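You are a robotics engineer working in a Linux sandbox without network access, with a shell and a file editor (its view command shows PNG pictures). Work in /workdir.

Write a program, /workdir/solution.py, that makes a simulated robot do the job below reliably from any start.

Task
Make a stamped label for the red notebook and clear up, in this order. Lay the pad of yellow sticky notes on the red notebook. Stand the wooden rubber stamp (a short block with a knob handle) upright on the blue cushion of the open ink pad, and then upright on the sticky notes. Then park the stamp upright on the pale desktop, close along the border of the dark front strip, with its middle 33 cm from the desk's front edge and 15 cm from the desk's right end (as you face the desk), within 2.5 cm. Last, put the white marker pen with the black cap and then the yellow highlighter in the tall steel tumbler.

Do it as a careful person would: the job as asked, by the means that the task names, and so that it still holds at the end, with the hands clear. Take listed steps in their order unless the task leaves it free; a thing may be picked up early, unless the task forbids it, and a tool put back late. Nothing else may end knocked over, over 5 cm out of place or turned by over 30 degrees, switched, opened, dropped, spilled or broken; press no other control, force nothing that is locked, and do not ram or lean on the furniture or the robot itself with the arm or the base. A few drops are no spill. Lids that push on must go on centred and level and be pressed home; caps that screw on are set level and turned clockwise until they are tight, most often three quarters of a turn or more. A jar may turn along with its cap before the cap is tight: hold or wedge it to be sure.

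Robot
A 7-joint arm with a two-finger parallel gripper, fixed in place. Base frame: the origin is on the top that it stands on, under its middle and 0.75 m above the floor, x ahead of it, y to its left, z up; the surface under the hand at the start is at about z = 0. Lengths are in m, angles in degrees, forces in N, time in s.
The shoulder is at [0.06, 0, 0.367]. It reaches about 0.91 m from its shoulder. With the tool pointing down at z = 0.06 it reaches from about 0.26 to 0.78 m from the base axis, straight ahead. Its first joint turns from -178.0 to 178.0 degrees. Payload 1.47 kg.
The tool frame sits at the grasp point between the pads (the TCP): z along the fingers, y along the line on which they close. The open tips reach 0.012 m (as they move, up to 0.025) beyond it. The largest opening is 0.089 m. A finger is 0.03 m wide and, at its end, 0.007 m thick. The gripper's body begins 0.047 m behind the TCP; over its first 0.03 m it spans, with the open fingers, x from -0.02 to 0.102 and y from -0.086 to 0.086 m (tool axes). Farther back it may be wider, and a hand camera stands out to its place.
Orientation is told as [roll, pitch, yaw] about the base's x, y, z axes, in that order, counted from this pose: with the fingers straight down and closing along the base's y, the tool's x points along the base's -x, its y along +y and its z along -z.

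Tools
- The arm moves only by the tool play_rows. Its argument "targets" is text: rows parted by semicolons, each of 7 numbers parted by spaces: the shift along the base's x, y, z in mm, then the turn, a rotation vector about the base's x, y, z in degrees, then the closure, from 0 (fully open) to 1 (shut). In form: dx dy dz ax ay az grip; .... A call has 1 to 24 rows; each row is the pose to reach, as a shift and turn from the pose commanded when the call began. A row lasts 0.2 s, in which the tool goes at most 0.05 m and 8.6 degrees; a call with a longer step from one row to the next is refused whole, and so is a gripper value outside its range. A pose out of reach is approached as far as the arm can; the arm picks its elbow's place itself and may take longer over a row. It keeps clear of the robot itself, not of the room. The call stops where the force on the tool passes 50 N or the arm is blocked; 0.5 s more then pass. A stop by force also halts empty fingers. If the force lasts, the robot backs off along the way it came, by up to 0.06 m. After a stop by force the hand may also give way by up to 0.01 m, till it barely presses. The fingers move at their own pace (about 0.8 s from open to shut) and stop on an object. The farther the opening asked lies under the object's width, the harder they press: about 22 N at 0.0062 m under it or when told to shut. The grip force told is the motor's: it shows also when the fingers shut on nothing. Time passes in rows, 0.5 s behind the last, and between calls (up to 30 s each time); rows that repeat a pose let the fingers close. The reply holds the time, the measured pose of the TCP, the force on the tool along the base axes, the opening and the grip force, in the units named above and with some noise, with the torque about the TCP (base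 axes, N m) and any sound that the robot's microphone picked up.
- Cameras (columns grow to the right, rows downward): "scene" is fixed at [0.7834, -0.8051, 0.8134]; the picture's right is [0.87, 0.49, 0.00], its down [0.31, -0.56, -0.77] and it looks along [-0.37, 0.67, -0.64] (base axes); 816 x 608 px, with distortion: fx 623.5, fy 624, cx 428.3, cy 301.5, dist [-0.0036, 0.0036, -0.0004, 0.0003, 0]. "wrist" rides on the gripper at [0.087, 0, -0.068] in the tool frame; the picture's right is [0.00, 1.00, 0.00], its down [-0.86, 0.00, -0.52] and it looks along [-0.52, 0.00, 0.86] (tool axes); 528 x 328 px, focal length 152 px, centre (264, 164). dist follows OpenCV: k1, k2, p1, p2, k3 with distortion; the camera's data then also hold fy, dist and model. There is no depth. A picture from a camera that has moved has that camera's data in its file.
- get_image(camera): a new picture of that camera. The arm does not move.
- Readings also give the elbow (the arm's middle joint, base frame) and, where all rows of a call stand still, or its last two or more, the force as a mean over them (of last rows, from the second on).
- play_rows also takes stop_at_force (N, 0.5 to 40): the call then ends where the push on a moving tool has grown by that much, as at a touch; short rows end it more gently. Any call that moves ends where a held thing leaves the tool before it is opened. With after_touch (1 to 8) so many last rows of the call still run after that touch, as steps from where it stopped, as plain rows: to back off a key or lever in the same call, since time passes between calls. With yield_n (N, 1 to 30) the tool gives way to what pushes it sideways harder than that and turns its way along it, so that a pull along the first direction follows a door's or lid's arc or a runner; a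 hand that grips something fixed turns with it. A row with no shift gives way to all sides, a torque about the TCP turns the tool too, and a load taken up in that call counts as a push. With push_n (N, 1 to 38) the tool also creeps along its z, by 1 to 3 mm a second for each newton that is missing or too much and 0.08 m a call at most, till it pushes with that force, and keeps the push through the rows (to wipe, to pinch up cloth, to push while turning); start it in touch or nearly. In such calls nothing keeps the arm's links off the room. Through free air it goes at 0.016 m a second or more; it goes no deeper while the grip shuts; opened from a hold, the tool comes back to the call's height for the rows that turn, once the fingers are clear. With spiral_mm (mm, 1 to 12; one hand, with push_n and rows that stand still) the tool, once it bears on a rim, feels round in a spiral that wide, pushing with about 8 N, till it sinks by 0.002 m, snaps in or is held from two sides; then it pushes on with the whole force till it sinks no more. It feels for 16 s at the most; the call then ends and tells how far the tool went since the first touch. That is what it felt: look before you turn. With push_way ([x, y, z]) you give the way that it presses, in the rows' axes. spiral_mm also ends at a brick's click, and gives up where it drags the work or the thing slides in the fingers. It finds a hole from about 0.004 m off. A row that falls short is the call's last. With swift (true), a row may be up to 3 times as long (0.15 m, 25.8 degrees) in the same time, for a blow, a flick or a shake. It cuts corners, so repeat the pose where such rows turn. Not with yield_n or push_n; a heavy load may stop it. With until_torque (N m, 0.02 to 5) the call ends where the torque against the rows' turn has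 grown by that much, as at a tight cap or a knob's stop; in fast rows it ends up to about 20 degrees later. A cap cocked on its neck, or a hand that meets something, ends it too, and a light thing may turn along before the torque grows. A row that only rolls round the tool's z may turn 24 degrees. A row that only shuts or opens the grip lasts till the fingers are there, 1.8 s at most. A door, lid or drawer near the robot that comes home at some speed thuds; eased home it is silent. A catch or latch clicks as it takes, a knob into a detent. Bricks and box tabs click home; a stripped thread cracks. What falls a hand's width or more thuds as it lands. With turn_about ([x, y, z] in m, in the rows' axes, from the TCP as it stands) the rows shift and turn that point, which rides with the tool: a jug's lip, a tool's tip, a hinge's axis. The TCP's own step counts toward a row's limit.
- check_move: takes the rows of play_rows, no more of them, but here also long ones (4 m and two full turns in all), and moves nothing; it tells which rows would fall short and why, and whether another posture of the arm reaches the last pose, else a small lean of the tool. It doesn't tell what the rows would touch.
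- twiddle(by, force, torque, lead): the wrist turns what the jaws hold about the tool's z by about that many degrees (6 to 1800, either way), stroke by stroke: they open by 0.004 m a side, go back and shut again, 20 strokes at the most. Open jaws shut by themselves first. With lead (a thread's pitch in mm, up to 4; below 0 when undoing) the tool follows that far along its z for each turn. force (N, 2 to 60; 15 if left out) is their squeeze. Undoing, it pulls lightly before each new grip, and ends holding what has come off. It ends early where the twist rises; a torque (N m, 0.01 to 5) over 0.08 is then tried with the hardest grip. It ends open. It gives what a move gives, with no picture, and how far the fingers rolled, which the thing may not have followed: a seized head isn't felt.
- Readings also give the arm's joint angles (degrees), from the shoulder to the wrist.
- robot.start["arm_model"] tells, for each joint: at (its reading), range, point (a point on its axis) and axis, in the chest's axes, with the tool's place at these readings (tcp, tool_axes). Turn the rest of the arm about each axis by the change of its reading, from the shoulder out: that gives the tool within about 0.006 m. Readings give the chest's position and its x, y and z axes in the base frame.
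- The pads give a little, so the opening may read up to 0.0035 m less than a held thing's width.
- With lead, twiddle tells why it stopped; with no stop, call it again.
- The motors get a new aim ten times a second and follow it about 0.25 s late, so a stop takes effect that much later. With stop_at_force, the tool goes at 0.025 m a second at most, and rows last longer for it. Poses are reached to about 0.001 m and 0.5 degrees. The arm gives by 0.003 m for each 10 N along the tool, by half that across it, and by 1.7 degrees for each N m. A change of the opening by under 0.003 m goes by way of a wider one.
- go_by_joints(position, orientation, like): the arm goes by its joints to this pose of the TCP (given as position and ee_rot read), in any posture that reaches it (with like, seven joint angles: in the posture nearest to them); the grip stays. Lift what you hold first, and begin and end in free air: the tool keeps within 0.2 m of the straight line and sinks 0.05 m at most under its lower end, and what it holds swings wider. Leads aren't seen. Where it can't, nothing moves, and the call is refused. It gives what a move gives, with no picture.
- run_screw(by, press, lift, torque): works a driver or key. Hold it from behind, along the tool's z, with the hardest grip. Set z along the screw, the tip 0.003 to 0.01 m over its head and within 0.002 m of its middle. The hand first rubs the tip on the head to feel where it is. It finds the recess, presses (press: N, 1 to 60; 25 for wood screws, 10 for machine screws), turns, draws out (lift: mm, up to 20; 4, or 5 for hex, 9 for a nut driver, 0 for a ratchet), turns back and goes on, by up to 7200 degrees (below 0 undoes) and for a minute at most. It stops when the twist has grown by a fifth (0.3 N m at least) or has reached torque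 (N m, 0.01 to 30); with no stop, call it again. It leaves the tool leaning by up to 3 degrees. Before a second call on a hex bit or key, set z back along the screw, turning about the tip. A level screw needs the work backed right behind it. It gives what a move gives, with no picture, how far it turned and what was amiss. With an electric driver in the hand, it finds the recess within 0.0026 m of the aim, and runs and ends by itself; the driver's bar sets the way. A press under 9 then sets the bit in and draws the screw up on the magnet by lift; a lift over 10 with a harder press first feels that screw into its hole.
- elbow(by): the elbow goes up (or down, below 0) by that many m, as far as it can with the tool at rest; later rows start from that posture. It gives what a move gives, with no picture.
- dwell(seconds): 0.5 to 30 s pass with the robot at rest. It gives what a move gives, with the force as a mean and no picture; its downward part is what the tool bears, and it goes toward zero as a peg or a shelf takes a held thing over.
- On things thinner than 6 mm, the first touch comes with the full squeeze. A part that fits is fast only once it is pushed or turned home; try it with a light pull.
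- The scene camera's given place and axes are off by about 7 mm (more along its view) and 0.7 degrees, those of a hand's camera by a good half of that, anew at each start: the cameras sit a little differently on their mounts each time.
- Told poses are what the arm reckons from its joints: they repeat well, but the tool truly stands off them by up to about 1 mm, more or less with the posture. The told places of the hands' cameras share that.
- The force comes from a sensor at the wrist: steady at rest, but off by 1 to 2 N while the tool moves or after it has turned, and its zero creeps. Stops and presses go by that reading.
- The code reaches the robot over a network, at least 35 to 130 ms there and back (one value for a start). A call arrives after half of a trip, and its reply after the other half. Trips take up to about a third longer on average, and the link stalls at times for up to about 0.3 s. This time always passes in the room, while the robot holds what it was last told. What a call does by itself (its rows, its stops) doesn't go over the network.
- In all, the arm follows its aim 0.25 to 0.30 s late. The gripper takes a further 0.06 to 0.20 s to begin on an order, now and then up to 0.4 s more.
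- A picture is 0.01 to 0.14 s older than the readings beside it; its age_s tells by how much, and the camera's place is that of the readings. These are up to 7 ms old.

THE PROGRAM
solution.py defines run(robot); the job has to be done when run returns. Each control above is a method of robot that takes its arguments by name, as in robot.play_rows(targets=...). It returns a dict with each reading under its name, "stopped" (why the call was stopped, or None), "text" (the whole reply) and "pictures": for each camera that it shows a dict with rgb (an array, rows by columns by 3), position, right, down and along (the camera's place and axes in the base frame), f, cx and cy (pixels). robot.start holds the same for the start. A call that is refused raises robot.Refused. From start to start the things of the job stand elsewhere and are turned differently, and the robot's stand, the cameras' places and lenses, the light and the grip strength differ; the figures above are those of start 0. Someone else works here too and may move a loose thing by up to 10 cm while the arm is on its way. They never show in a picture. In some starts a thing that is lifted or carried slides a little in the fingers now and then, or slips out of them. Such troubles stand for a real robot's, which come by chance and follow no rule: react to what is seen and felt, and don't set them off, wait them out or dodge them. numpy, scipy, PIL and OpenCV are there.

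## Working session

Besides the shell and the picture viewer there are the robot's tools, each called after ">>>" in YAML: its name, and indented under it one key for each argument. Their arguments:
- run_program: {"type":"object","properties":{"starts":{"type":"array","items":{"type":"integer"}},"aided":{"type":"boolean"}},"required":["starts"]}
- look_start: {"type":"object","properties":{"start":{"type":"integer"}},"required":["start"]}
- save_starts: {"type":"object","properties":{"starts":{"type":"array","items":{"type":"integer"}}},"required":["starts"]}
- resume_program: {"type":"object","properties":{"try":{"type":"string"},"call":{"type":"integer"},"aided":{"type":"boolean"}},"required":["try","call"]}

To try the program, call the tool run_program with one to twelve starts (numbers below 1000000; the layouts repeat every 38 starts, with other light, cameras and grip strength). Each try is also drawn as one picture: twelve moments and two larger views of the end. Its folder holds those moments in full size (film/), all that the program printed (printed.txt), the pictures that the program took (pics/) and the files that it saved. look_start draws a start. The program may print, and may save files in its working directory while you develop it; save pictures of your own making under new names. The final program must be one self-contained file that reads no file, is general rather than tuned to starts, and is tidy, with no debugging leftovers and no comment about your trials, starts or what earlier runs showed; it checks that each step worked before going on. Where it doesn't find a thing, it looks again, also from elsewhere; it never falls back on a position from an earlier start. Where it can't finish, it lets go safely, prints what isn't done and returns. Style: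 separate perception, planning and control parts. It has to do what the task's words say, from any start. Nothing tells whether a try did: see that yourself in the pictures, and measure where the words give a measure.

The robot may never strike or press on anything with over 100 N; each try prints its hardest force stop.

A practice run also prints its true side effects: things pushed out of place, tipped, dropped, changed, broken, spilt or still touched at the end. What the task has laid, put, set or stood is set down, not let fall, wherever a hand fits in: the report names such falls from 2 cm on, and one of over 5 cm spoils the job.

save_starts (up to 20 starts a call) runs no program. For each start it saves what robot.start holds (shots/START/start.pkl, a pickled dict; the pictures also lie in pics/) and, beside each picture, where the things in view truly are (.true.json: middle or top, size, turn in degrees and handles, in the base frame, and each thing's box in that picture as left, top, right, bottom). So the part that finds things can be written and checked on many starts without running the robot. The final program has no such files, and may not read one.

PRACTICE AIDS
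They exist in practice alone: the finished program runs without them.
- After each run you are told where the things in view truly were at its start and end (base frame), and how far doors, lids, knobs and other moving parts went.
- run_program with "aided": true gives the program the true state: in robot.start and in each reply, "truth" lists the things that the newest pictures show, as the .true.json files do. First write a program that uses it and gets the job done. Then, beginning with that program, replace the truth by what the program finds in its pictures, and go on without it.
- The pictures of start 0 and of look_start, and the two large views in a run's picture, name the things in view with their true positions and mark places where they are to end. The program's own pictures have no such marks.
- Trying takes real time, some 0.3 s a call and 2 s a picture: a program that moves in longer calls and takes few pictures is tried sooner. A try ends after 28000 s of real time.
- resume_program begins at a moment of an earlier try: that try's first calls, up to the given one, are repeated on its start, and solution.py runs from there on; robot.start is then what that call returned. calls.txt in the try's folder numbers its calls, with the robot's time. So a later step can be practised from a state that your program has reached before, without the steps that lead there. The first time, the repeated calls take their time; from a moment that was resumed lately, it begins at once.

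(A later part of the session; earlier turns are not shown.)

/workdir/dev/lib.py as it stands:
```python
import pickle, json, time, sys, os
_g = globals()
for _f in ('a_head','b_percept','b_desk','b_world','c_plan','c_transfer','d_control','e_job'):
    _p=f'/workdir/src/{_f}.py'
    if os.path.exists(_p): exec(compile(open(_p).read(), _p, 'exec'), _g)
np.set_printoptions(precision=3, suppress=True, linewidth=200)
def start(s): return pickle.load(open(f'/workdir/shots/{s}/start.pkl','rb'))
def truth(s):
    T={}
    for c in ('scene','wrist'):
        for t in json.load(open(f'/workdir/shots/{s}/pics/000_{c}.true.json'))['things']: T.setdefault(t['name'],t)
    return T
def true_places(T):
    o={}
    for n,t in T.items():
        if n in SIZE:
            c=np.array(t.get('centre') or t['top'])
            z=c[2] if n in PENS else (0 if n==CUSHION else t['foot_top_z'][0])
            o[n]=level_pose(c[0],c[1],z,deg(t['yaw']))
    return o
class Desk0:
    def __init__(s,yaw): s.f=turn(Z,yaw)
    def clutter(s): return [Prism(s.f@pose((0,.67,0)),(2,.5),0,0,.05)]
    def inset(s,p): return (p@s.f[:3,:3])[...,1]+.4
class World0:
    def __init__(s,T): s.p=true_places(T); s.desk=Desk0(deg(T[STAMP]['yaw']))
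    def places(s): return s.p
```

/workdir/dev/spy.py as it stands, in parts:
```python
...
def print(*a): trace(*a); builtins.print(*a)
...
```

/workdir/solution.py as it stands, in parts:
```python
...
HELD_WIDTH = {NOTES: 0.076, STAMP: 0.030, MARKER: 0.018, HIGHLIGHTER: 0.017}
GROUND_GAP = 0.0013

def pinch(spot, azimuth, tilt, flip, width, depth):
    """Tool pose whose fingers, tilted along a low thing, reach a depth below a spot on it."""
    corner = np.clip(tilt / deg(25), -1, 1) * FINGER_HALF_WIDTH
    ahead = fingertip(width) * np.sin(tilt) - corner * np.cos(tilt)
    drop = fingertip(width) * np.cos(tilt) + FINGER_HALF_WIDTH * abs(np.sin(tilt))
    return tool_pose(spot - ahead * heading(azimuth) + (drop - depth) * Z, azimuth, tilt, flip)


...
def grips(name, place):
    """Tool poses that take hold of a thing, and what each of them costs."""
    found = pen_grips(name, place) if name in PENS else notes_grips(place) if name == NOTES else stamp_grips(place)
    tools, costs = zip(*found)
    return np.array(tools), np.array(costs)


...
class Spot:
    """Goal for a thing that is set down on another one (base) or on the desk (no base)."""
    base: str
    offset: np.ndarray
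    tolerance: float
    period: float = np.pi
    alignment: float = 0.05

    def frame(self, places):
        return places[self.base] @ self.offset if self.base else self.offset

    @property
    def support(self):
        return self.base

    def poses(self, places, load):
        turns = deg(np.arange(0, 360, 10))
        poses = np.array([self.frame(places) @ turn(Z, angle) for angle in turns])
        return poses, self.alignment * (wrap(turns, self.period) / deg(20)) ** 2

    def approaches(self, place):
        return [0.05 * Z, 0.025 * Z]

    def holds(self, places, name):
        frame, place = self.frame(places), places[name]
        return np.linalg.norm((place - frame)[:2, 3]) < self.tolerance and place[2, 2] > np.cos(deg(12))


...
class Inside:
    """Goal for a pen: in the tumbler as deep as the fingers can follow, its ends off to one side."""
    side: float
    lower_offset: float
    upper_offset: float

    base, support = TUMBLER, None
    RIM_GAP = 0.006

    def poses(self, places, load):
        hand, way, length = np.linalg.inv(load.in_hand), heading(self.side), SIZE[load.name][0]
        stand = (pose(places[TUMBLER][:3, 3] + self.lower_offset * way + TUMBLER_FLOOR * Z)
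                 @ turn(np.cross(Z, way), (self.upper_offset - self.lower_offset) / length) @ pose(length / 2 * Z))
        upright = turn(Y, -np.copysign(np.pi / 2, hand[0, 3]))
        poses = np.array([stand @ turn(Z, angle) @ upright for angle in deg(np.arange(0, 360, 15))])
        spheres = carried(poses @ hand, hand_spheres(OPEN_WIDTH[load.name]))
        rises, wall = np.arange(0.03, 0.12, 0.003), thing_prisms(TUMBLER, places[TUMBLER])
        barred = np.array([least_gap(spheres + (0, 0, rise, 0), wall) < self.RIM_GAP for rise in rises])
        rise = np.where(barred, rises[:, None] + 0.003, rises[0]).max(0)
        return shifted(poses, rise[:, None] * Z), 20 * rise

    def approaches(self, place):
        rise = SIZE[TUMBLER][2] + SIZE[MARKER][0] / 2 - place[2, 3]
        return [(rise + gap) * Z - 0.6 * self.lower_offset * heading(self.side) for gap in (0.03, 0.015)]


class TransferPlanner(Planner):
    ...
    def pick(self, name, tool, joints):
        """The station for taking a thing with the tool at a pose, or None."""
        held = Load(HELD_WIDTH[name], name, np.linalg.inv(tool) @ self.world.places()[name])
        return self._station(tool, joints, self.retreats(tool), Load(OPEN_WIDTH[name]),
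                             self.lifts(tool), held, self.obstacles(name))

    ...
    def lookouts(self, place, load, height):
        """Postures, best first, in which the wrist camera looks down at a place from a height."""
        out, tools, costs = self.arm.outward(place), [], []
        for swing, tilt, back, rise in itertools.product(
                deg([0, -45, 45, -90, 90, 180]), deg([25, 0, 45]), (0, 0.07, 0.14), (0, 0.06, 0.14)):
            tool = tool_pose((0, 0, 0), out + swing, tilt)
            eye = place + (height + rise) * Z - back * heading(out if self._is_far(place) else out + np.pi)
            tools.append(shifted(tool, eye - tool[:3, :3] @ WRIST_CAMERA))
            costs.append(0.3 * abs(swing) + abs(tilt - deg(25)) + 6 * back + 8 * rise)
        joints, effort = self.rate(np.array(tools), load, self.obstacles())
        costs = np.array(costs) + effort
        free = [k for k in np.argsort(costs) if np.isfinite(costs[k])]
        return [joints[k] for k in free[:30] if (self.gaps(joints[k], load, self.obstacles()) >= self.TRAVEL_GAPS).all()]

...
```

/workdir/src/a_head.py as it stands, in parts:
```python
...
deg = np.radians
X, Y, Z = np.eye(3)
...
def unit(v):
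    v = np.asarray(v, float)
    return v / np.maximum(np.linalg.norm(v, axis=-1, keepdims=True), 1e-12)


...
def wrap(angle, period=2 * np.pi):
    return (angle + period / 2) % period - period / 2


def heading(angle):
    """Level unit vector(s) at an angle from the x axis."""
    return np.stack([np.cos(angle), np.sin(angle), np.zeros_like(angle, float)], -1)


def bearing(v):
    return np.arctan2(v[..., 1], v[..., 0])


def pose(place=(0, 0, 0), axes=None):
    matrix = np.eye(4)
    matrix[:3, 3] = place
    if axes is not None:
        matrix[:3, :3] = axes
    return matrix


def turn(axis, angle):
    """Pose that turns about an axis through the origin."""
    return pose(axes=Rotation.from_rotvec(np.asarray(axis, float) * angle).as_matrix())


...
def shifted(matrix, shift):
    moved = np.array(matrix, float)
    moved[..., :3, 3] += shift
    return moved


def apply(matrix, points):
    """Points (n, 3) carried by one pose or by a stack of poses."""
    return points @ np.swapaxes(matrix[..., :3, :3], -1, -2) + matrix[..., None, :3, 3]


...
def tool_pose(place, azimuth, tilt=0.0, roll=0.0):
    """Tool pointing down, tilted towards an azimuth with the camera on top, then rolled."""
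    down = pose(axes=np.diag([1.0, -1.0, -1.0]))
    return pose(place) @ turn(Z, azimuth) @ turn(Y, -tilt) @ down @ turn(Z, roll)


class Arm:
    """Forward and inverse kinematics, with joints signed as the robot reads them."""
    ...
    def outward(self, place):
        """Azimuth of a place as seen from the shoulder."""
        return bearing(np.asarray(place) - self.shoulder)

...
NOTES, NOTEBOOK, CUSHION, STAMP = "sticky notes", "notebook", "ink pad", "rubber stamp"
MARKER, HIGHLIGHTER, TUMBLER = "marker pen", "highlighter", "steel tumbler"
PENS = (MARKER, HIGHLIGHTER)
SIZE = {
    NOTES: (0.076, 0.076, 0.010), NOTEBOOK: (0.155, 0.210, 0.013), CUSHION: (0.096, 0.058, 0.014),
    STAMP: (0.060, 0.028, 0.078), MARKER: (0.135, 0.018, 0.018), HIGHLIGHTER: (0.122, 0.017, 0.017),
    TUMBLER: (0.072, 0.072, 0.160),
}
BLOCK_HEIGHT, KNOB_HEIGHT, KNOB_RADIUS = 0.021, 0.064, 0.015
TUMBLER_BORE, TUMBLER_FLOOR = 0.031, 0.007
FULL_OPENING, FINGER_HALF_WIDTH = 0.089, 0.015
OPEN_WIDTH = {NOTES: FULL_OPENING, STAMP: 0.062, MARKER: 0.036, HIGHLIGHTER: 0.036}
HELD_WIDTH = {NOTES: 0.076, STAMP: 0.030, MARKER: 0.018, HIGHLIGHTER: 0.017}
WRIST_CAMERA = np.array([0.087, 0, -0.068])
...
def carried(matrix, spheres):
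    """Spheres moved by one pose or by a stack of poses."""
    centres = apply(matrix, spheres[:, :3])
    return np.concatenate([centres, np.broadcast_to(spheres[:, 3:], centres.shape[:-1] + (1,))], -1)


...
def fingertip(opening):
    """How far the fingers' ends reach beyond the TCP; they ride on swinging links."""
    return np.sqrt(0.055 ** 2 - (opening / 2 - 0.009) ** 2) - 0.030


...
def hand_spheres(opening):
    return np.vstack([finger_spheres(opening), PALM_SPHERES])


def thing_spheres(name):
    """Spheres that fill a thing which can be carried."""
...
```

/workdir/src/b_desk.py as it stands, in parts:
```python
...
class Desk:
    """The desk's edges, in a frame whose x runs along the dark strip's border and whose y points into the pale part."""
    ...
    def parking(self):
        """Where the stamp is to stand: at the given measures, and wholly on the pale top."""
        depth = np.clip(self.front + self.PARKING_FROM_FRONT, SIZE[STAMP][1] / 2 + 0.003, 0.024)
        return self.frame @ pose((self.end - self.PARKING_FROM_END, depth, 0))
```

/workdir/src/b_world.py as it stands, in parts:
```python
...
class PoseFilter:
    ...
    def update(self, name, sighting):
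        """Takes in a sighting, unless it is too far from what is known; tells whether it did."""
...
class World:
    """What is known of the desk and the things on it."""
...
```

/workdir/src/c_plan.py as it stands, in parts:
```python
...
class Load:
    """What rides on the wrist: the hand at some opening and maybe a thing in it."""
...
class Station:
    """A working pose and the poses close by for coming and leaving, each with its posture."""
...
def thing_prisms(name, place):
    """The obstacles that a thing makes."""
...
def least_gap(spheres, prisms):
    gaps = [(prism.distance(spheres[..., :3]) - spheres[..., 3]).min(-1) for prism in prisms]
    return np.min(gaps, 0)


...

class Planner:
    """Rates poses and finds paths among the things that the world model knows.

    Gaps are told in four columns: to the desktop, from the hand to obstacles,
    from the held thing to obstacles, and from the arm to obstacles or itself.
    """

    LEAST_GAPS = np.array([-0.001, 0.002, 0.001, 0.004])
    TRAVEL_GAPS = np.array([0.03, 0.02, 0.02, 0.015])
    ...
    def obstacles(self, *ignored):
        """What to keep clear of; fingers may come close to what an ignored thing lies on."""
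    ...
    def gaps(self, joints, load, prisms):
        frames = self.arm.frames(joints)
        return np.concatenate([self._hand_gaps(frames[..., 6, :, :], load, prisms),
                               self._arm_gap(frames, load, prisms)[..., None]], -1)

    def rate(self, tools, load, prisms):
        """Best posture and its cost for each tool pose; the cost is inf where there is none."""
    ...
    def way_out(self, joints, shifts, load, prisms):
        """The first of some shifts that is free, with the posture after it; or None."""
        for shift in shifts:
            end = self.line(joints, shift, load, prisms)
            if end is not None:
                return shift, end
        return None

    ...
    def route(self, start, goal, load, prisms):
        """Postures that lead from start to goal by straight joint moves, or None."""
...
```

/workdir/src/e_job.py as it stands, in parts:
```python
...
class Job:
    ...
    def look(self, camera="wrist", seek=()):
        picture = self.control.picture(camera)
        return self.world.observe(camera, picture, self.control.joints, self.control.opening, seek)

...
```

View /tmp/u5.jpg

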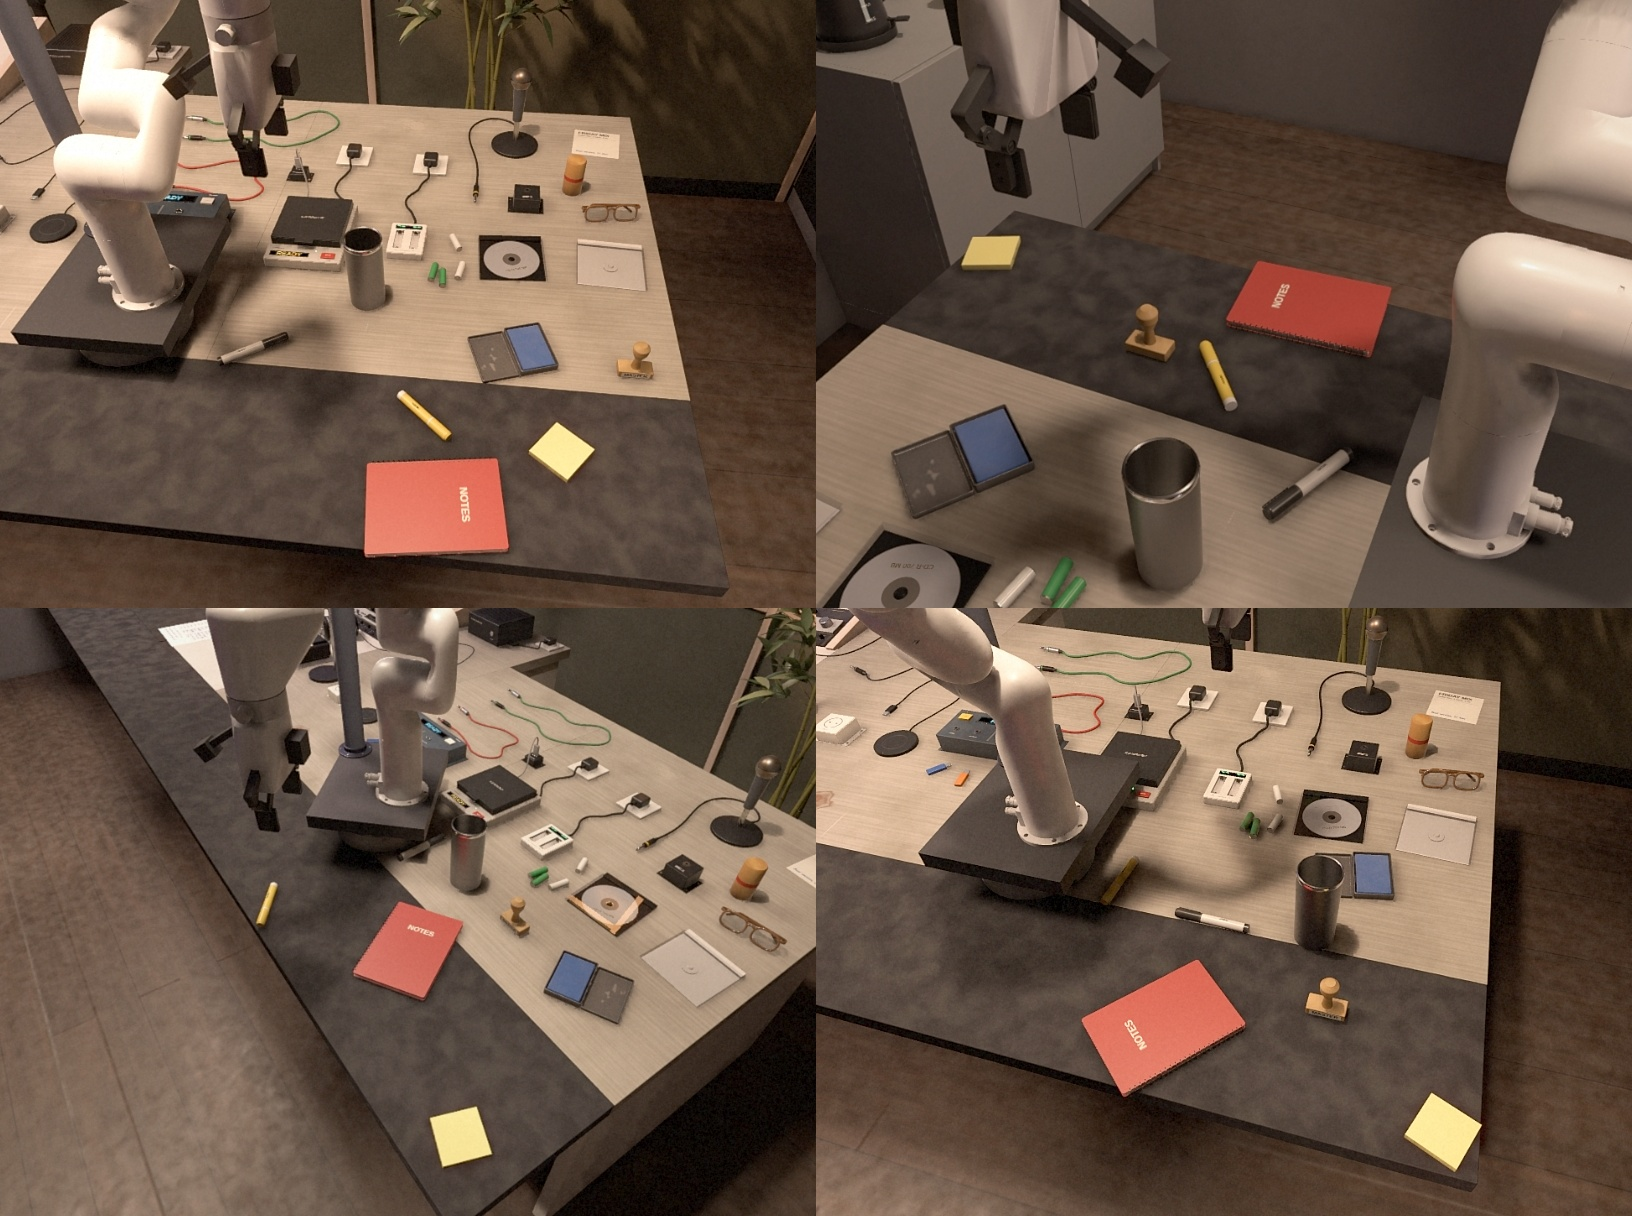

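```bash
cd /workdir && cat > src/c_transfer.py <<'E'


GROUND_GAPS = (0.0013, 0.005)


def pinch(spot, azimuth, tilt, flip, width, depth):
    """Tool pose whose fingers, tilted along a low thing, reach a depth below a spot on it."""
    corner = np.clip(tilt / deg(25), -1, 1) * FINGER_HALF_WIDTH
    ahead = fingertip(width) * np.sin(tilt) - corner * np.cos(tilt)
    drop = fingertip(width) * np.cos(tilt) + FINGER_HALF_WIDTH * abs(np.sin(tilt))
    return tool_pose(spot - ahead * heading(azimuth) + (drop - depth) * Z, azimuth, tilt, flip)


def lying_frame(origin, axis):
    """Frame whose x runs along an axis and whose y is level."""
    across = unit(np.cross(Z, axis))
    return pose(origin, np.column_stack([axis, across, np.cross(axis, across)]))


def notes_grips(place):
    for azimuth, tilt, back in itertools.product(
            deg([0, 90, 180, 270]), deg([-12, 0, 12, 24, 34, 42, 50, 56]), (0, 0.014, 0.026)):
        tool = pinch(-back * heading(azimuth), azimuth, tilt, 0, HELD_WIDTH[NOTES], -GROUND_GAPS[0])
        yield place @ tool, 0.6 * abs(tilt) + 25 * back + 2000 * back ** 2


def stamp_grips(place):
    knob = apply(place, KNOB_HEIGHT * Z[None])[0]
    if place[2, 2] > np.cos(deg(40)):
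        for azimuth, tilt, deep in itertools.product(deg(np.arange(0, 360, 15)), deg([0, 15, 30, 45, 58]), (0.006, 0.016)):
            yield tool_pose(knob, azimuth, tilt) @ pose(-deep * Z), 0.5 * tilt + 100 * (deep - 0.006)
        return
    for skew, tilt, flip in itertools.product(deg([0, -20, 20]), deg([20, 32, 45, 58]), (0, np.pi)):
        tool = pinch(knob, bearing(-place[:3, 2]) + skew, tilt, flip, HELD_WIDTH[STAMP], KNOB_RADIUS - 0.003)
        yield tool, abs(tilt - deg(45)) + 2 * abs(skew)


def pen_grips(name, place):
    length, width, _ = SIZE[name]
    for end, inset, tilt, flip, lean in itertools.product(
            (1, -1), (0.012, 0.017, 0.04), deg([-20, 0, 15, 30, 45, 55, 63]), (0, np.pi), deg([0, -12, 12])):
        along = end * place[:3, 0]
        depth = width / 2 - GROUND_GAPS[0] - (OPEN_WIDTH[name] / 2 + 0.003) * abs(np.sin(lean))
        frame = lying_frame(place[:3, 3] + (length / 2 - inset) * along, -along) @ turn(X, lean)
        yield (frame @ pinch(np.zeros(3), 0.0, tilt, flip, width, depth),
               10 * abs(lean) + abs(tilt - deg(30)) + 0.4 * flip + 2 * (inset < 0.015))


def grips(name, place):
    """Tool poses that take hold of a thing, and what each of them costs."""
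    found = pen_grips(name, place) if name in PENS else notes_grips(place) if name == NOTES else stamp_grips(place)
    tools, costs = zip(*found)
    return np.array(tools), np.array(costs)


@dataclass
class Spot:
    """Goal for a thing that is set down on another one (base) or on the desk (no base).

    It is aimed at the offset, or up to the slack beside it, and counts within the tolerance.
    Alignment is the cost of a turn away from the offset's, or from whole periods on.
    """
    base: str
    offset: np.ndarray
    slack: float
    tolerance: float
    period: float = np.pi
    alignment: float = 0.05

    @property
    def support(self):
        return self.base

    def frame(self, places):
        return places[self.base] @ self.offset if self.base else self.offset

    def poses(self, places, load):
        frame, turns = self.frame(places), deg(np.arange(0, 360, 10))
        nearer = -self.slack * unit(frame[:3, 3] * (1, 1, 0))
        poses = np.array([frame @ turn(Z, angle) for angle in turns])
        costs = self.alignment * np.minimum((wrap(turns, self.period) / deg(20)) ** 2, 3)
        return np.vstack([poses, shifted(poses, nearer)]), np.append(costs, costs + 1)

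    def approaches(self, place):
        return [0.05 * Z, 0.025 * Z, 0.016 * Z]

    def holds(self, places, name):
        frame, place = self.frame(places), places[name]
        return np.linalg.norm((place - frame)[:2, 3]) < self.tolerance and place[2, 2] > np.cos(deg(12))


@dataclass
class Inside:
    """Goal for a pen: in the tumbler as deep as the fingers can follow, its ends off to one side."""
    side: float
    lower_offset: float
    upper_offset: float

    base, support = TUMBLER, None
    RIM_GAP = 0.006

    def poses(self, places, load):
        hand, way, length = np.linalg.inv(load.in_hand), heading(self.side), SIZE[load.name][0]
        stand = (pose(places[TUMBLER][:3, 3] + self.lower_offset * way + TUMBLER_FLOOR * Z)
                 @ turn(np.cross(Z, way), (self.upper_offset - self.lower_offset) / length) @ pose(length / 2 * Z))
        upright = turn(Y, -np.copysign(np.pi / 2, hand[0, 3]))
        poses = np.array([stand @ turn(Z, angle) @ upright for angle in deg(np.arange(0, 360, 15))])
        spheres = carried(poses @ hand, hand_spheres(OPEN_WIDTH[load.name]))
        rises, wall = np.arange(0.03, 0.12, 0.003), thing_prisms(TUMBLER, places[TUMBLER])
        barred = np.array([least_gap(spheres + (0, 0, rise, 0), wall) < self.RIM_GAP for rise in rises])
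        rise = np.where(barred, rises[:, None] + 0.003, rises[0]).max(0)
        return shifted(poses, rise[:, None] * Z), 20 * rise

    def approaches(self, place):
        rise = SIZE[TUMBLER][2] + SIZE[MARKER][0] / 2 - place[2, 3]
        return [(rise + gap) * Z - 0.6 * self.lower_offset * heading(self.side) for gap in (0.03, 0.015)]


class TransferPlanner(Planner):
    """Chooses how to take a thing so that it can be put where it belongs, and from where to look."""

    GRIP_BATCH = 30

    def _station(self, tool, joints, entries, entry_load, exits, exit_load, prisms):
        entry = self.way_out(joints, entries, entry_load, prisms)
        leave = entry and self.way_out(joints, exits, exit_load, prisms)
        return leave and Station(tool, joints, shifted(tool, entry[0]), entry[1], shifted(tool, leave[0]), leave[1])

    def retreats(self, tool):
        back = -tool[:3, 2]
        return [0.07 * back, 0.07 * unit(back + Z), 0.06 * Z, 0.04 * back]

    def lifts(self, tool):
        away = heading(self.arm.outward(tool[:3, 3]))
        back = unit(-tool[:3, 2] * (1, 1, 0))
        return [0.045 * Z, 0.025 * Z] + [0.02 * Z + reach * way for reach in (0.1, 0.05) for way in (back, away)]

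    def pick(self, name, tool, joints):
        """The station for taking a thing with the tool at a pose, or None."""
        held = Load(HELD_WIDTH[name], name, np.linalg.inv(tool) @ self.world.places()[name])
        return self._station(tool, joints, self.retreats(tool), Load(OPEN_WIDTH[name]),
                             self.lifts(tool), held, self.obstacles(name))

    def _rate_goal(self, load, goal, now):
        poses, costs = goal.poses(self.world.places(), load)
        tools = poses @ np.linalg.inv(load.in_hand)
        joints, effort = self.rate(tools, Load(OPEN_WIDTH[load.name], load.name, load.in_hand),
                                   self.obstacles(load.name, goal.support))
        way = np.nan_to_num(np.linalg.norm((joints - now) * self.JOINT_WEIGHTS, axis=-1))
        return tools, joints, costs + effort + 0.3 * way

    def _put(self, load, goal, tool, joints):
        return self._station(tool, joints, goal.approaches(tool @ load.in_hand), load, self.retreats(tool),
                             Load(OPEN_WIDTH[load.name]), self.obstacles(load.name, goal.support))

    def puts(self, load, goal, now):
        """Stations for putting a held thing at its goal, best first."""
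        tools, joints, costs = self._rate_goal(load, goal, now)
        return filter(None, (self._put(load, goal, tools[k], joints[k]) for k in cheapest(costs, 12)))

    def transfers(self, name, goal):
        """Stations for taking a thing and for putting it at its goal, with their cost; best first."""
        place = self.world.places()[name]
        tools, costs = grips(name, place)
        joints, effort = self.rate(tools, Load(OPEN_WIDTH[name]), self.obstacles(name))
        costs = costs + effort
        waiting, options = list(cheapest(costs, len(costs))), []
        while waiting or options:
            batch, waiting = waiting[:self.GRIP_BATCH], waiting[self.GRIP_BATCH:]
            for k in batch:
                load = Load(HELD_WIDTH[name], name, np.linalg.inv(tools[k]) @ place)
                ends, end_joints, end_costs = self._rate_goal(load, goal, joints[k])
                options += [(costs[k] + end_costs[j], k, load, ends[j], end_joints[j]) for j in cheapest(end_costs, 2)]
            options.sort(key=lambda option: option[0])
            while options and (not waiting or options[0][0] < costs[waiting[0]] + 3):
                total, k, load, end, end_joints = options.pop(0)
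                pick = self.pick(name, tools[k], joints[k])
                put = pick and self._put(load, goal, end, end_joints)
                if put:
                    yield pick, put, total

    def pulls(self, name):
        """Stations for drawing a flat thing nearer with the shut fingers on its top; best first."""
        top = self.world.places()[name][:3, 3] + SIZE[name][2] * Z
        out, prisms = self.arm.outward(top), self.obstacles(name)
        tools = np.array([pinch(top - back * heading(out), out, tilt, 0, 0.0, 0.0)
                          for back in (0.012, 0.024) for tilt in deg([20, 30, 40, 50, 56])])
        joints, costs = self.rate(tools, Load(0.0), prisms)
        for k, swing in itertools.product(cheapest(costs, 4), deg([0, -30, 30, -55, 55])):
            shift = -0.06 * heading(out + swing)
            track = carried(shifted(self.world.places()[name], shift), thing_spheres(name))
            if least_gap(track, prisms) > 0.01 and self.world.desk.inset(track[:, :3]).min() > 0:
                station = self._station(tools[k], joints[k], self.retreats(tools[k]), Load(0.0), [shift], Load(0.0), prisms)
                if station:
                    yield station

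    def _free_postures(self, tools, costs, load):
        prisms = self.obstacles()
        joints, effort = self.rate(np.array(tools), load, prisms)
        return [joints[k] for k in cheapest(costs + effort, 30) if (self.gaps(joints[k], load, prisms) >= self.TRAVEL_GAPS).all()]

    def lookouts(self, place, load, height):
        """Postures, best first, in which the wrist camera looks down at a place from a height."""
        out, tools, costs = self.arm.outward(place), [], []
        is_far = np.linalg.norm((place - self.arm.shoulder)[:2]) > 0.4
        for swing, tilt, back, rise in itertools.product(
                deg([0, -45, 45, -90, 90, 180]), deg([25, 0, 45]), (0, 0.07, 0.14), (0, 0.06, 0.14)):
            tool = tool_pose((0, 0, 0), out + swing, tilt)
            eye = place + (height + rise) * Z - back * heading(out if is_far else out + np.pi)
            tools.append(shifted(tool, eye - tool[:3, :3] @ WRIST_CAMERA))
            costs.append(0.3 * abs(swing) + abs(tilt - deg(25)) + 10 * back + 8 * rise)
        return self._free_postures(tools, costs, load)

    def overview(self, azimuth, reach, height, tilt, roll, load):
        """Postures for looking over a part of the desk."""
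        foot = self.arm.shoulder * (1, 1, 0) + reach * heading(azimuth)
        rises = np.array([0, 0.05, 0.1])
        return self._free_postures([tool_pose(foot + (height + rise) * Z, azimuth, tilt, roll) for rise in rises], 20 * rises, load)
E
python3 - <<'E'
s=open('/workdir/src/c_plan.py').read()
s=s.replace('''class Planner:''','''def cheapest(costs, count):
    """Indices of the lowest finite costs."""
    return np.argsort(costs)[:min(count, np.isfinite(costs).sum())]


class Planner:''',1)
open('/workdir/src/c_plan.py','w').write(s)
s=open('/workdir/src/c_transfer.py').read()
s=s.replace('GROUND_GAPS = (0.0013, 0.005)','GROUND_GAP = 0.0013').replace('GROUND_GAPS[0]','GROUND_GAP')
open('/workdir/src/c_transfer.py','w').write(s)
s=open('/workdir/dev/lib.py').read()
s=s[:s.index('class Desk0')]+'''def world0(S,T):
    arm=Arm(S); W=World(arm); d=W.desk=Desk.__new__(Desk); f=turn(Z,deg(T[STAMP]['yaw'])); d.frame=f@pose(-.077*Y); d.front=-.322
    w=T.get('desk right wing'); d.end=.85+(np.array(w['top'])@f[:3,0] if w else .05)
    W.filter.poses.update(true_places(T)); return arm,W
'''
open('/workdir/dev/lib.py','w').write(s)
E
cat > dev/p1.py <<'E'
from lib import *
def desc(st):
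    z=st.tool[:3,2]; return 't%2.0f'%np.degrees(np.arccos(-z[2]))+('f' if st.tool[2,0]<-.05 else ' ')
def goals(arm,W):
    on={n:pose(SIZE[n][2]*Z) for n in (NOTEBOOK,CUSHION,NOTES)}; side=arm.outward(W.places()[TUMBLER][:3,3])
    return ((NOTES,Spot(NOTEBOOK,on[NOTEBOOK],.015,.035,np.pi/2)),(STAMP,Spot(CUSHION,on[CUSHION],.005,.015,np.pi,1.)),(STAMP,Spot(NOTES,on[NOTES],.005,.018,np.pi/2)),
       (STAMP,Spot(None,W.desk.parking(),.006,.012,np.pi,2.)),(MARKER,Inside(side,-.007,.015)),(HIGHLIGHTER,Inside(side+np.pi,.014,.012)))
if __name__=='__main__':
  for s in map(int,sys.argv[1:]) if len(sys.argv)>1 else range(38):
    S=start(s); T=truth(s); arm,W=world0(S,T); P=TransferPlanner(arm,W); out=[]; t0=time.time(); q=deg(S['joint angles']); p=W.filter.poses
    for name,g in goals(arm,W):
        r=None
        for k,(a,b,c) in zip(range(6),P.transfers(name,g)):
            ih=np.linalg.inv(a.tool)@p[name]
            r1=P.route(q,a.entry_joints,Load(OPEN_WIDTH[name]),P.obstacles()); r2=r1 and P.route(a.exit_joints,b.entry_joints,Load(HELD_WIDTH[name],name,ih),P.obstacles(name))
            if r2: r=1; break
        if r is None:
            out.append('--NONE%s-- '%('(pull %s)'%bool(next(P.pulls(name),None)) if name==NOTES else ''))
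            if name in PENS: W.stowed.add(name)
            else: p[name]=g.frame(W.places())
            continue
        q=b.exit_joints; p[name]=b.tool@ih; x=''
        if name in PENS: x='d%2.0f'%(1000*(p[name][2,3]-SIZE[name][0]/2-.007)); W.stowed.add(name)
        out.append('%s>%s%4.1f %s%s%s%s'%(desc(a),desc(b),c,len(r1),len(r2),'!%d'%k if k else '',x))
    print('%2d'%s,'|'.join(out),'%.0fs'%(time.time()-t0),flush=True)
E
cd dev; export OMP_NUM_THREADS=1 OPENBLAS_NUM_THREADS=1; (python3 p1.py $(seq 0 18) > /tmp/p1a.txt 2>&1 &  python3 p1.py $(seq 19 37) > /tmp/p1b.txt 2>&1; wait); cat /tmp/p1a.txt /tmp/p1b.txt
```

```text
 0 t12 >t12  0.5 11|t15 >t15  0.3 11|t 0 >t 0  0.8 11|t15 >t15  0.5 11|t 0 >t86f 3.4 33d62|t30 >t60f 3.9 22d81 5s
/workdir/dev/p1.py:3: RuntimeWarning: invalid value encountered in arccos
  z=st.tool[:3,2]; return 't%2.0f'%np.degrees(np.arccos(-z[2]))+('f' if st.tool[2,0]<-.05 else ' ')
 1 tnan >t 0  0.3 11|t30 >t30  0.6 11|t 0 >t 0  0.6 11|t 0 >t 0  0.4 11|t30 >t59f 3.0 22d71|t30 >t60f 3.3 22d81 4s
 2 t42 >t42  1.9 12|t45 >t45  0.9 22|t 0 >t 0  0.6 22|t15 >t15  0.5 11|t15 >t70f 2.9 12d68|t30 >t60f 3.9 22d81 4s
 3 t34 >t34  4.8 22|t15 >t15  0.3 11|t 0 >t 0  0.6 11|t15 >t15  0.6 11|t30 >t57f 2.9 22d71|t30 >t60f 3.4 12d81 4s
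 4 tnan >t 0  0.4 11|t30 >t30  0.5 11|t30 >t30  1.0 11|t30 >t30  0.7 22|t30 >t57f 3.3 22d71|t30 >t60f 4.0 22d81 5s
 5 t42 >t42  1.2 13|t30 >t30  0.6 21|t30 >t30  1.0 11|t30 >t30  0.6 22|t15 >t71f 3.1 23d68|t30 >t60f 3.6 22d81 5s
 6 t42 >t42  1.0 12|t15 >t15  0.5 21|t 0 >t 0  0.5 11|t 0 >tnan  1.2 11|t30 >t56f 4.5 23d92|t30 >t60f 3.8 12d81 4s
 7 t24 >t24  0.8 12|t15 >t15  0.3 11|t30 >t30  1.0 11|t 0 >t 0  0.6 11|t30 >t68f 2.9 22d71|tnan >t90f 3.6 12d72 4s
 8 t 0 >t 0  0.1 11|t 0 >t 0  0.2 11|t 0 >t 0  0.5 11|t15 >t15  0.4 11|tnan >t86f 3.2 22d62|t15 >t75f 4.0 22d78 5s
 9 t34 >t34  0.6 11|--NONE-- |t15 >t15  0.6 11|t45 >t45  1.9 21|t15 >t71f 3.2 13d68|t 0 >t90f 3.5 22d72 4s
10 t50 >t50  2.1 22|t45 >t45  1.0 21|t 0 >t 0  0.7 21|t15 >t15  0.7 11|t30 >t58f 2.9 22d71|t 0 >t90f 3.6 22d72 4s
11 t50 >t50  2.4 12|t 0 >t 0  0.3 11|t 0 >t 0  0.8 11|t 0 >t 0  0.5 11|t15 >t82f 2.9 13d68|t15 >t76f 3.8 23d78 4s
12 tnan >t 0  0.4 11|tnan >tnan  0.2 11|t 0 >t 0  0.6 11|t 0 >tnan  0.6 11|t30 >t58f 3.0 22d71|tnan >t90f 4.2 12d72 5s
13 t42 >t42  2.5 12|t15 >t15  0.4 21|t30 >t30  0.9 11|t15 >t15  0.7 11|t30 >t57f 2.9 22d71|t30 >t60f 3.8 12d81 4s
14 t34 >t34  0.7 12|t30 >t30  0.5 11|t 0 >t 0  0.5 11|--NONE-- |t30 >t58f 3.0 13d71|t15 >t75f 3.5 22d78 4s
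15 t42 >t42  2.1 12|t45 >t45  0.8 22|t15 >t15  0.8 21|t15 >t15  0.5 11|t30 >t58f 2.9 23d71|t30 >t60f 3.7 22d81 5s
16 t42 >t42  1.4 12|t45 >t45  0.8 12|t30 >t30  1.0 11|t15 >t15  0.7 21|t15 >t72f 2.9 23d68|t30 >t60f 3.9 22d81 4s
17 t50 >t50  2.5 12|t15 >t15  0.4 21|t 0 >tnan  0.6 11|t15 >t15  0.6 11|t30 >t57f 3.2 23d71|t30 >t60f 3.5 12d81 4s
18 --NONE(pull True)-- |t 0 >t 0  0.2 11|t 0 >t 0  0.7 11|t 0 >tnan  0.6 11|t30 >t69f 4.5 23d92|t30 >t60f 3.5 22d81 4s
19 t42 >t42  0.9 11|t15 >t15  0.4 21|t15 >t15  0.8 11|t45 >t45  2.1 11|t 0 >t84f 3.0 13d62|t 0 >t90f 4.8 32d72 6s
/workdir/dev/p1.py:3: RuntimeWarning: invalid value encountered in arccos
  z=st.tool[:3,2]; return 't%2.0f'%np.degrees(np.arccos(-z[2]))+('f' if st.tool[2,0]<-.05 else ' ')
20 t24 >t24  0.8 11|t 0 >t 0  0.1 11|t 0 >tnan  0.7 11|t 0 >t 0  0.6 11|t12 >t87f 5.2 23d62|t 0 >t90f 3.6 22d72 4s
21 t24 >t24  0.8 12|t 0 >t 0  0.2 11|t 0 >tnan  0.6 11|t15 >t15  0.5 11|t30 >t57f 3.1 22d71|t30 >t60f 3.5 12d81 4s
22 t34 >t34  1.0 12|t 0 >t 0  0.3 11|t 0 >t 0  0.7 11|t15 >t15  0.6 11|--NONE-- |t30 >t61f 3.5 22d81 4s
23 t34 >t34  1.4 12|t 0 >t 0  0.2 21|t15 >t15  1.0 11|t15 >t15  0.8 11|t30 >t69f 2.5 12d71|t30 >t60f 3.7 22d81 3s
24 --NONE(pull True)-- |t 0 >t 0  0.1 11|t 0 >tnan  0.6 11|t15 >t15  0.6 11|t30 >t69f 2.9 22d71|t30 >t61f 3.5 12d81 3s
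25 t 0 >t 0  0.4 11|t 0 >t 0  0.2 11|t 0 >t 0  0.5 11|t15 >t15  0.6 11|t30 >t68f 2.9 22d71|t30 >t60f 4.2 24d81 5s
26 t42 >t42  1.1 12|t30 >t30  0.6 11|t 0 >t 0  0.6 11|t15 >t15  0.7 11|t15 >t83f 3.6 33d68|t30 >t61f 3.5 22d81 4s
27 t34 >t34  0.7 12|t15 >t15  0.6 11|t30 >t30  0.8 11|t15 >t15  0.5 11|t30 >t59f 3.1 33d71|t30 >t61f 3.6 22d81 5s
28 t56 >t56  2.4 23|t15 >t15  0.4 21|t 0 >t 0  0.7 11|t15 >t15  0.5 11|t30 >t69f 2.7 22d71|t 0 >t90f 3.6 12d72 4s
29 t24 >t24  0.8 11|t45 >t45  2.2 11|t 0 >t 0  0.7 21|t15 >t15  0.7 11|t30 >t60f 3.2 22d71|t30 >t60f 3.4 13d81 4s
30 t24 >t24  0.7 11|t 0 >tnan  0.1 11|t 0 >t 0  0.7 11|t15 >t15  0.5 11|t15 >t71f 3.3 22d68|t30 >t60f 3.4 22d81 5s
31 tnan >tnan  0.2 11|t15 >t15  0.4 11|t 0 >t 0  0.7 11|t30 >t30  0.8 12|t15 >t70f 2.8 13d68|t15 >t75f 3.6 12d78 6s
32 t24 >t24  0.7 12|t 0 >t 0  0.3 21|t 0 >t 0  0.6 11|t15 >t15  0.5 11|t30 >t58f 3.0 22d71|t30 >t60f 3.3 22d81 6s
33 t56 >t56  4.5 12|t15 >t15  0.3 11|t15 >t15  0.7 11|t15 >t15  0.5 11|t30 >t57f 2.9 22d71|t 0 >t90f 4.3 22d72 4s
34 t42 >t42  1.7 12|t15 >t15  0.2 11|t15 >t15  0.7 11|t30 >t30  0.7 12|t30 >t56f 2.8 23d71|t30 >t60f 3.7 22d81 4s
35 t34 >t34  0.9 11|t 0 >t 0  0.4 21|t 0 >t 0  0.7 11|t 0 >tnan  0.5 11|t15f>t71  5.1 22!5d68|t30 >t60f 3.8 22d81 12s
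36 t42 >t42  2.4 12|t15 >t15  0.3 21|t15 >t15  0.9 11|t15 >t15  0.6 11|t30 >t69f 2.5 22d71|t45 >t46f 4.1 22d75 6s
37 t42 >t42  1.2 12|t 0 >t 0  0.2 23|t 0 >t 0  0.7 12|t15 >t15  0.6 11|tnan >t87f 3.2 22d62|t46 >t45f 6.6 12d75 5s
```

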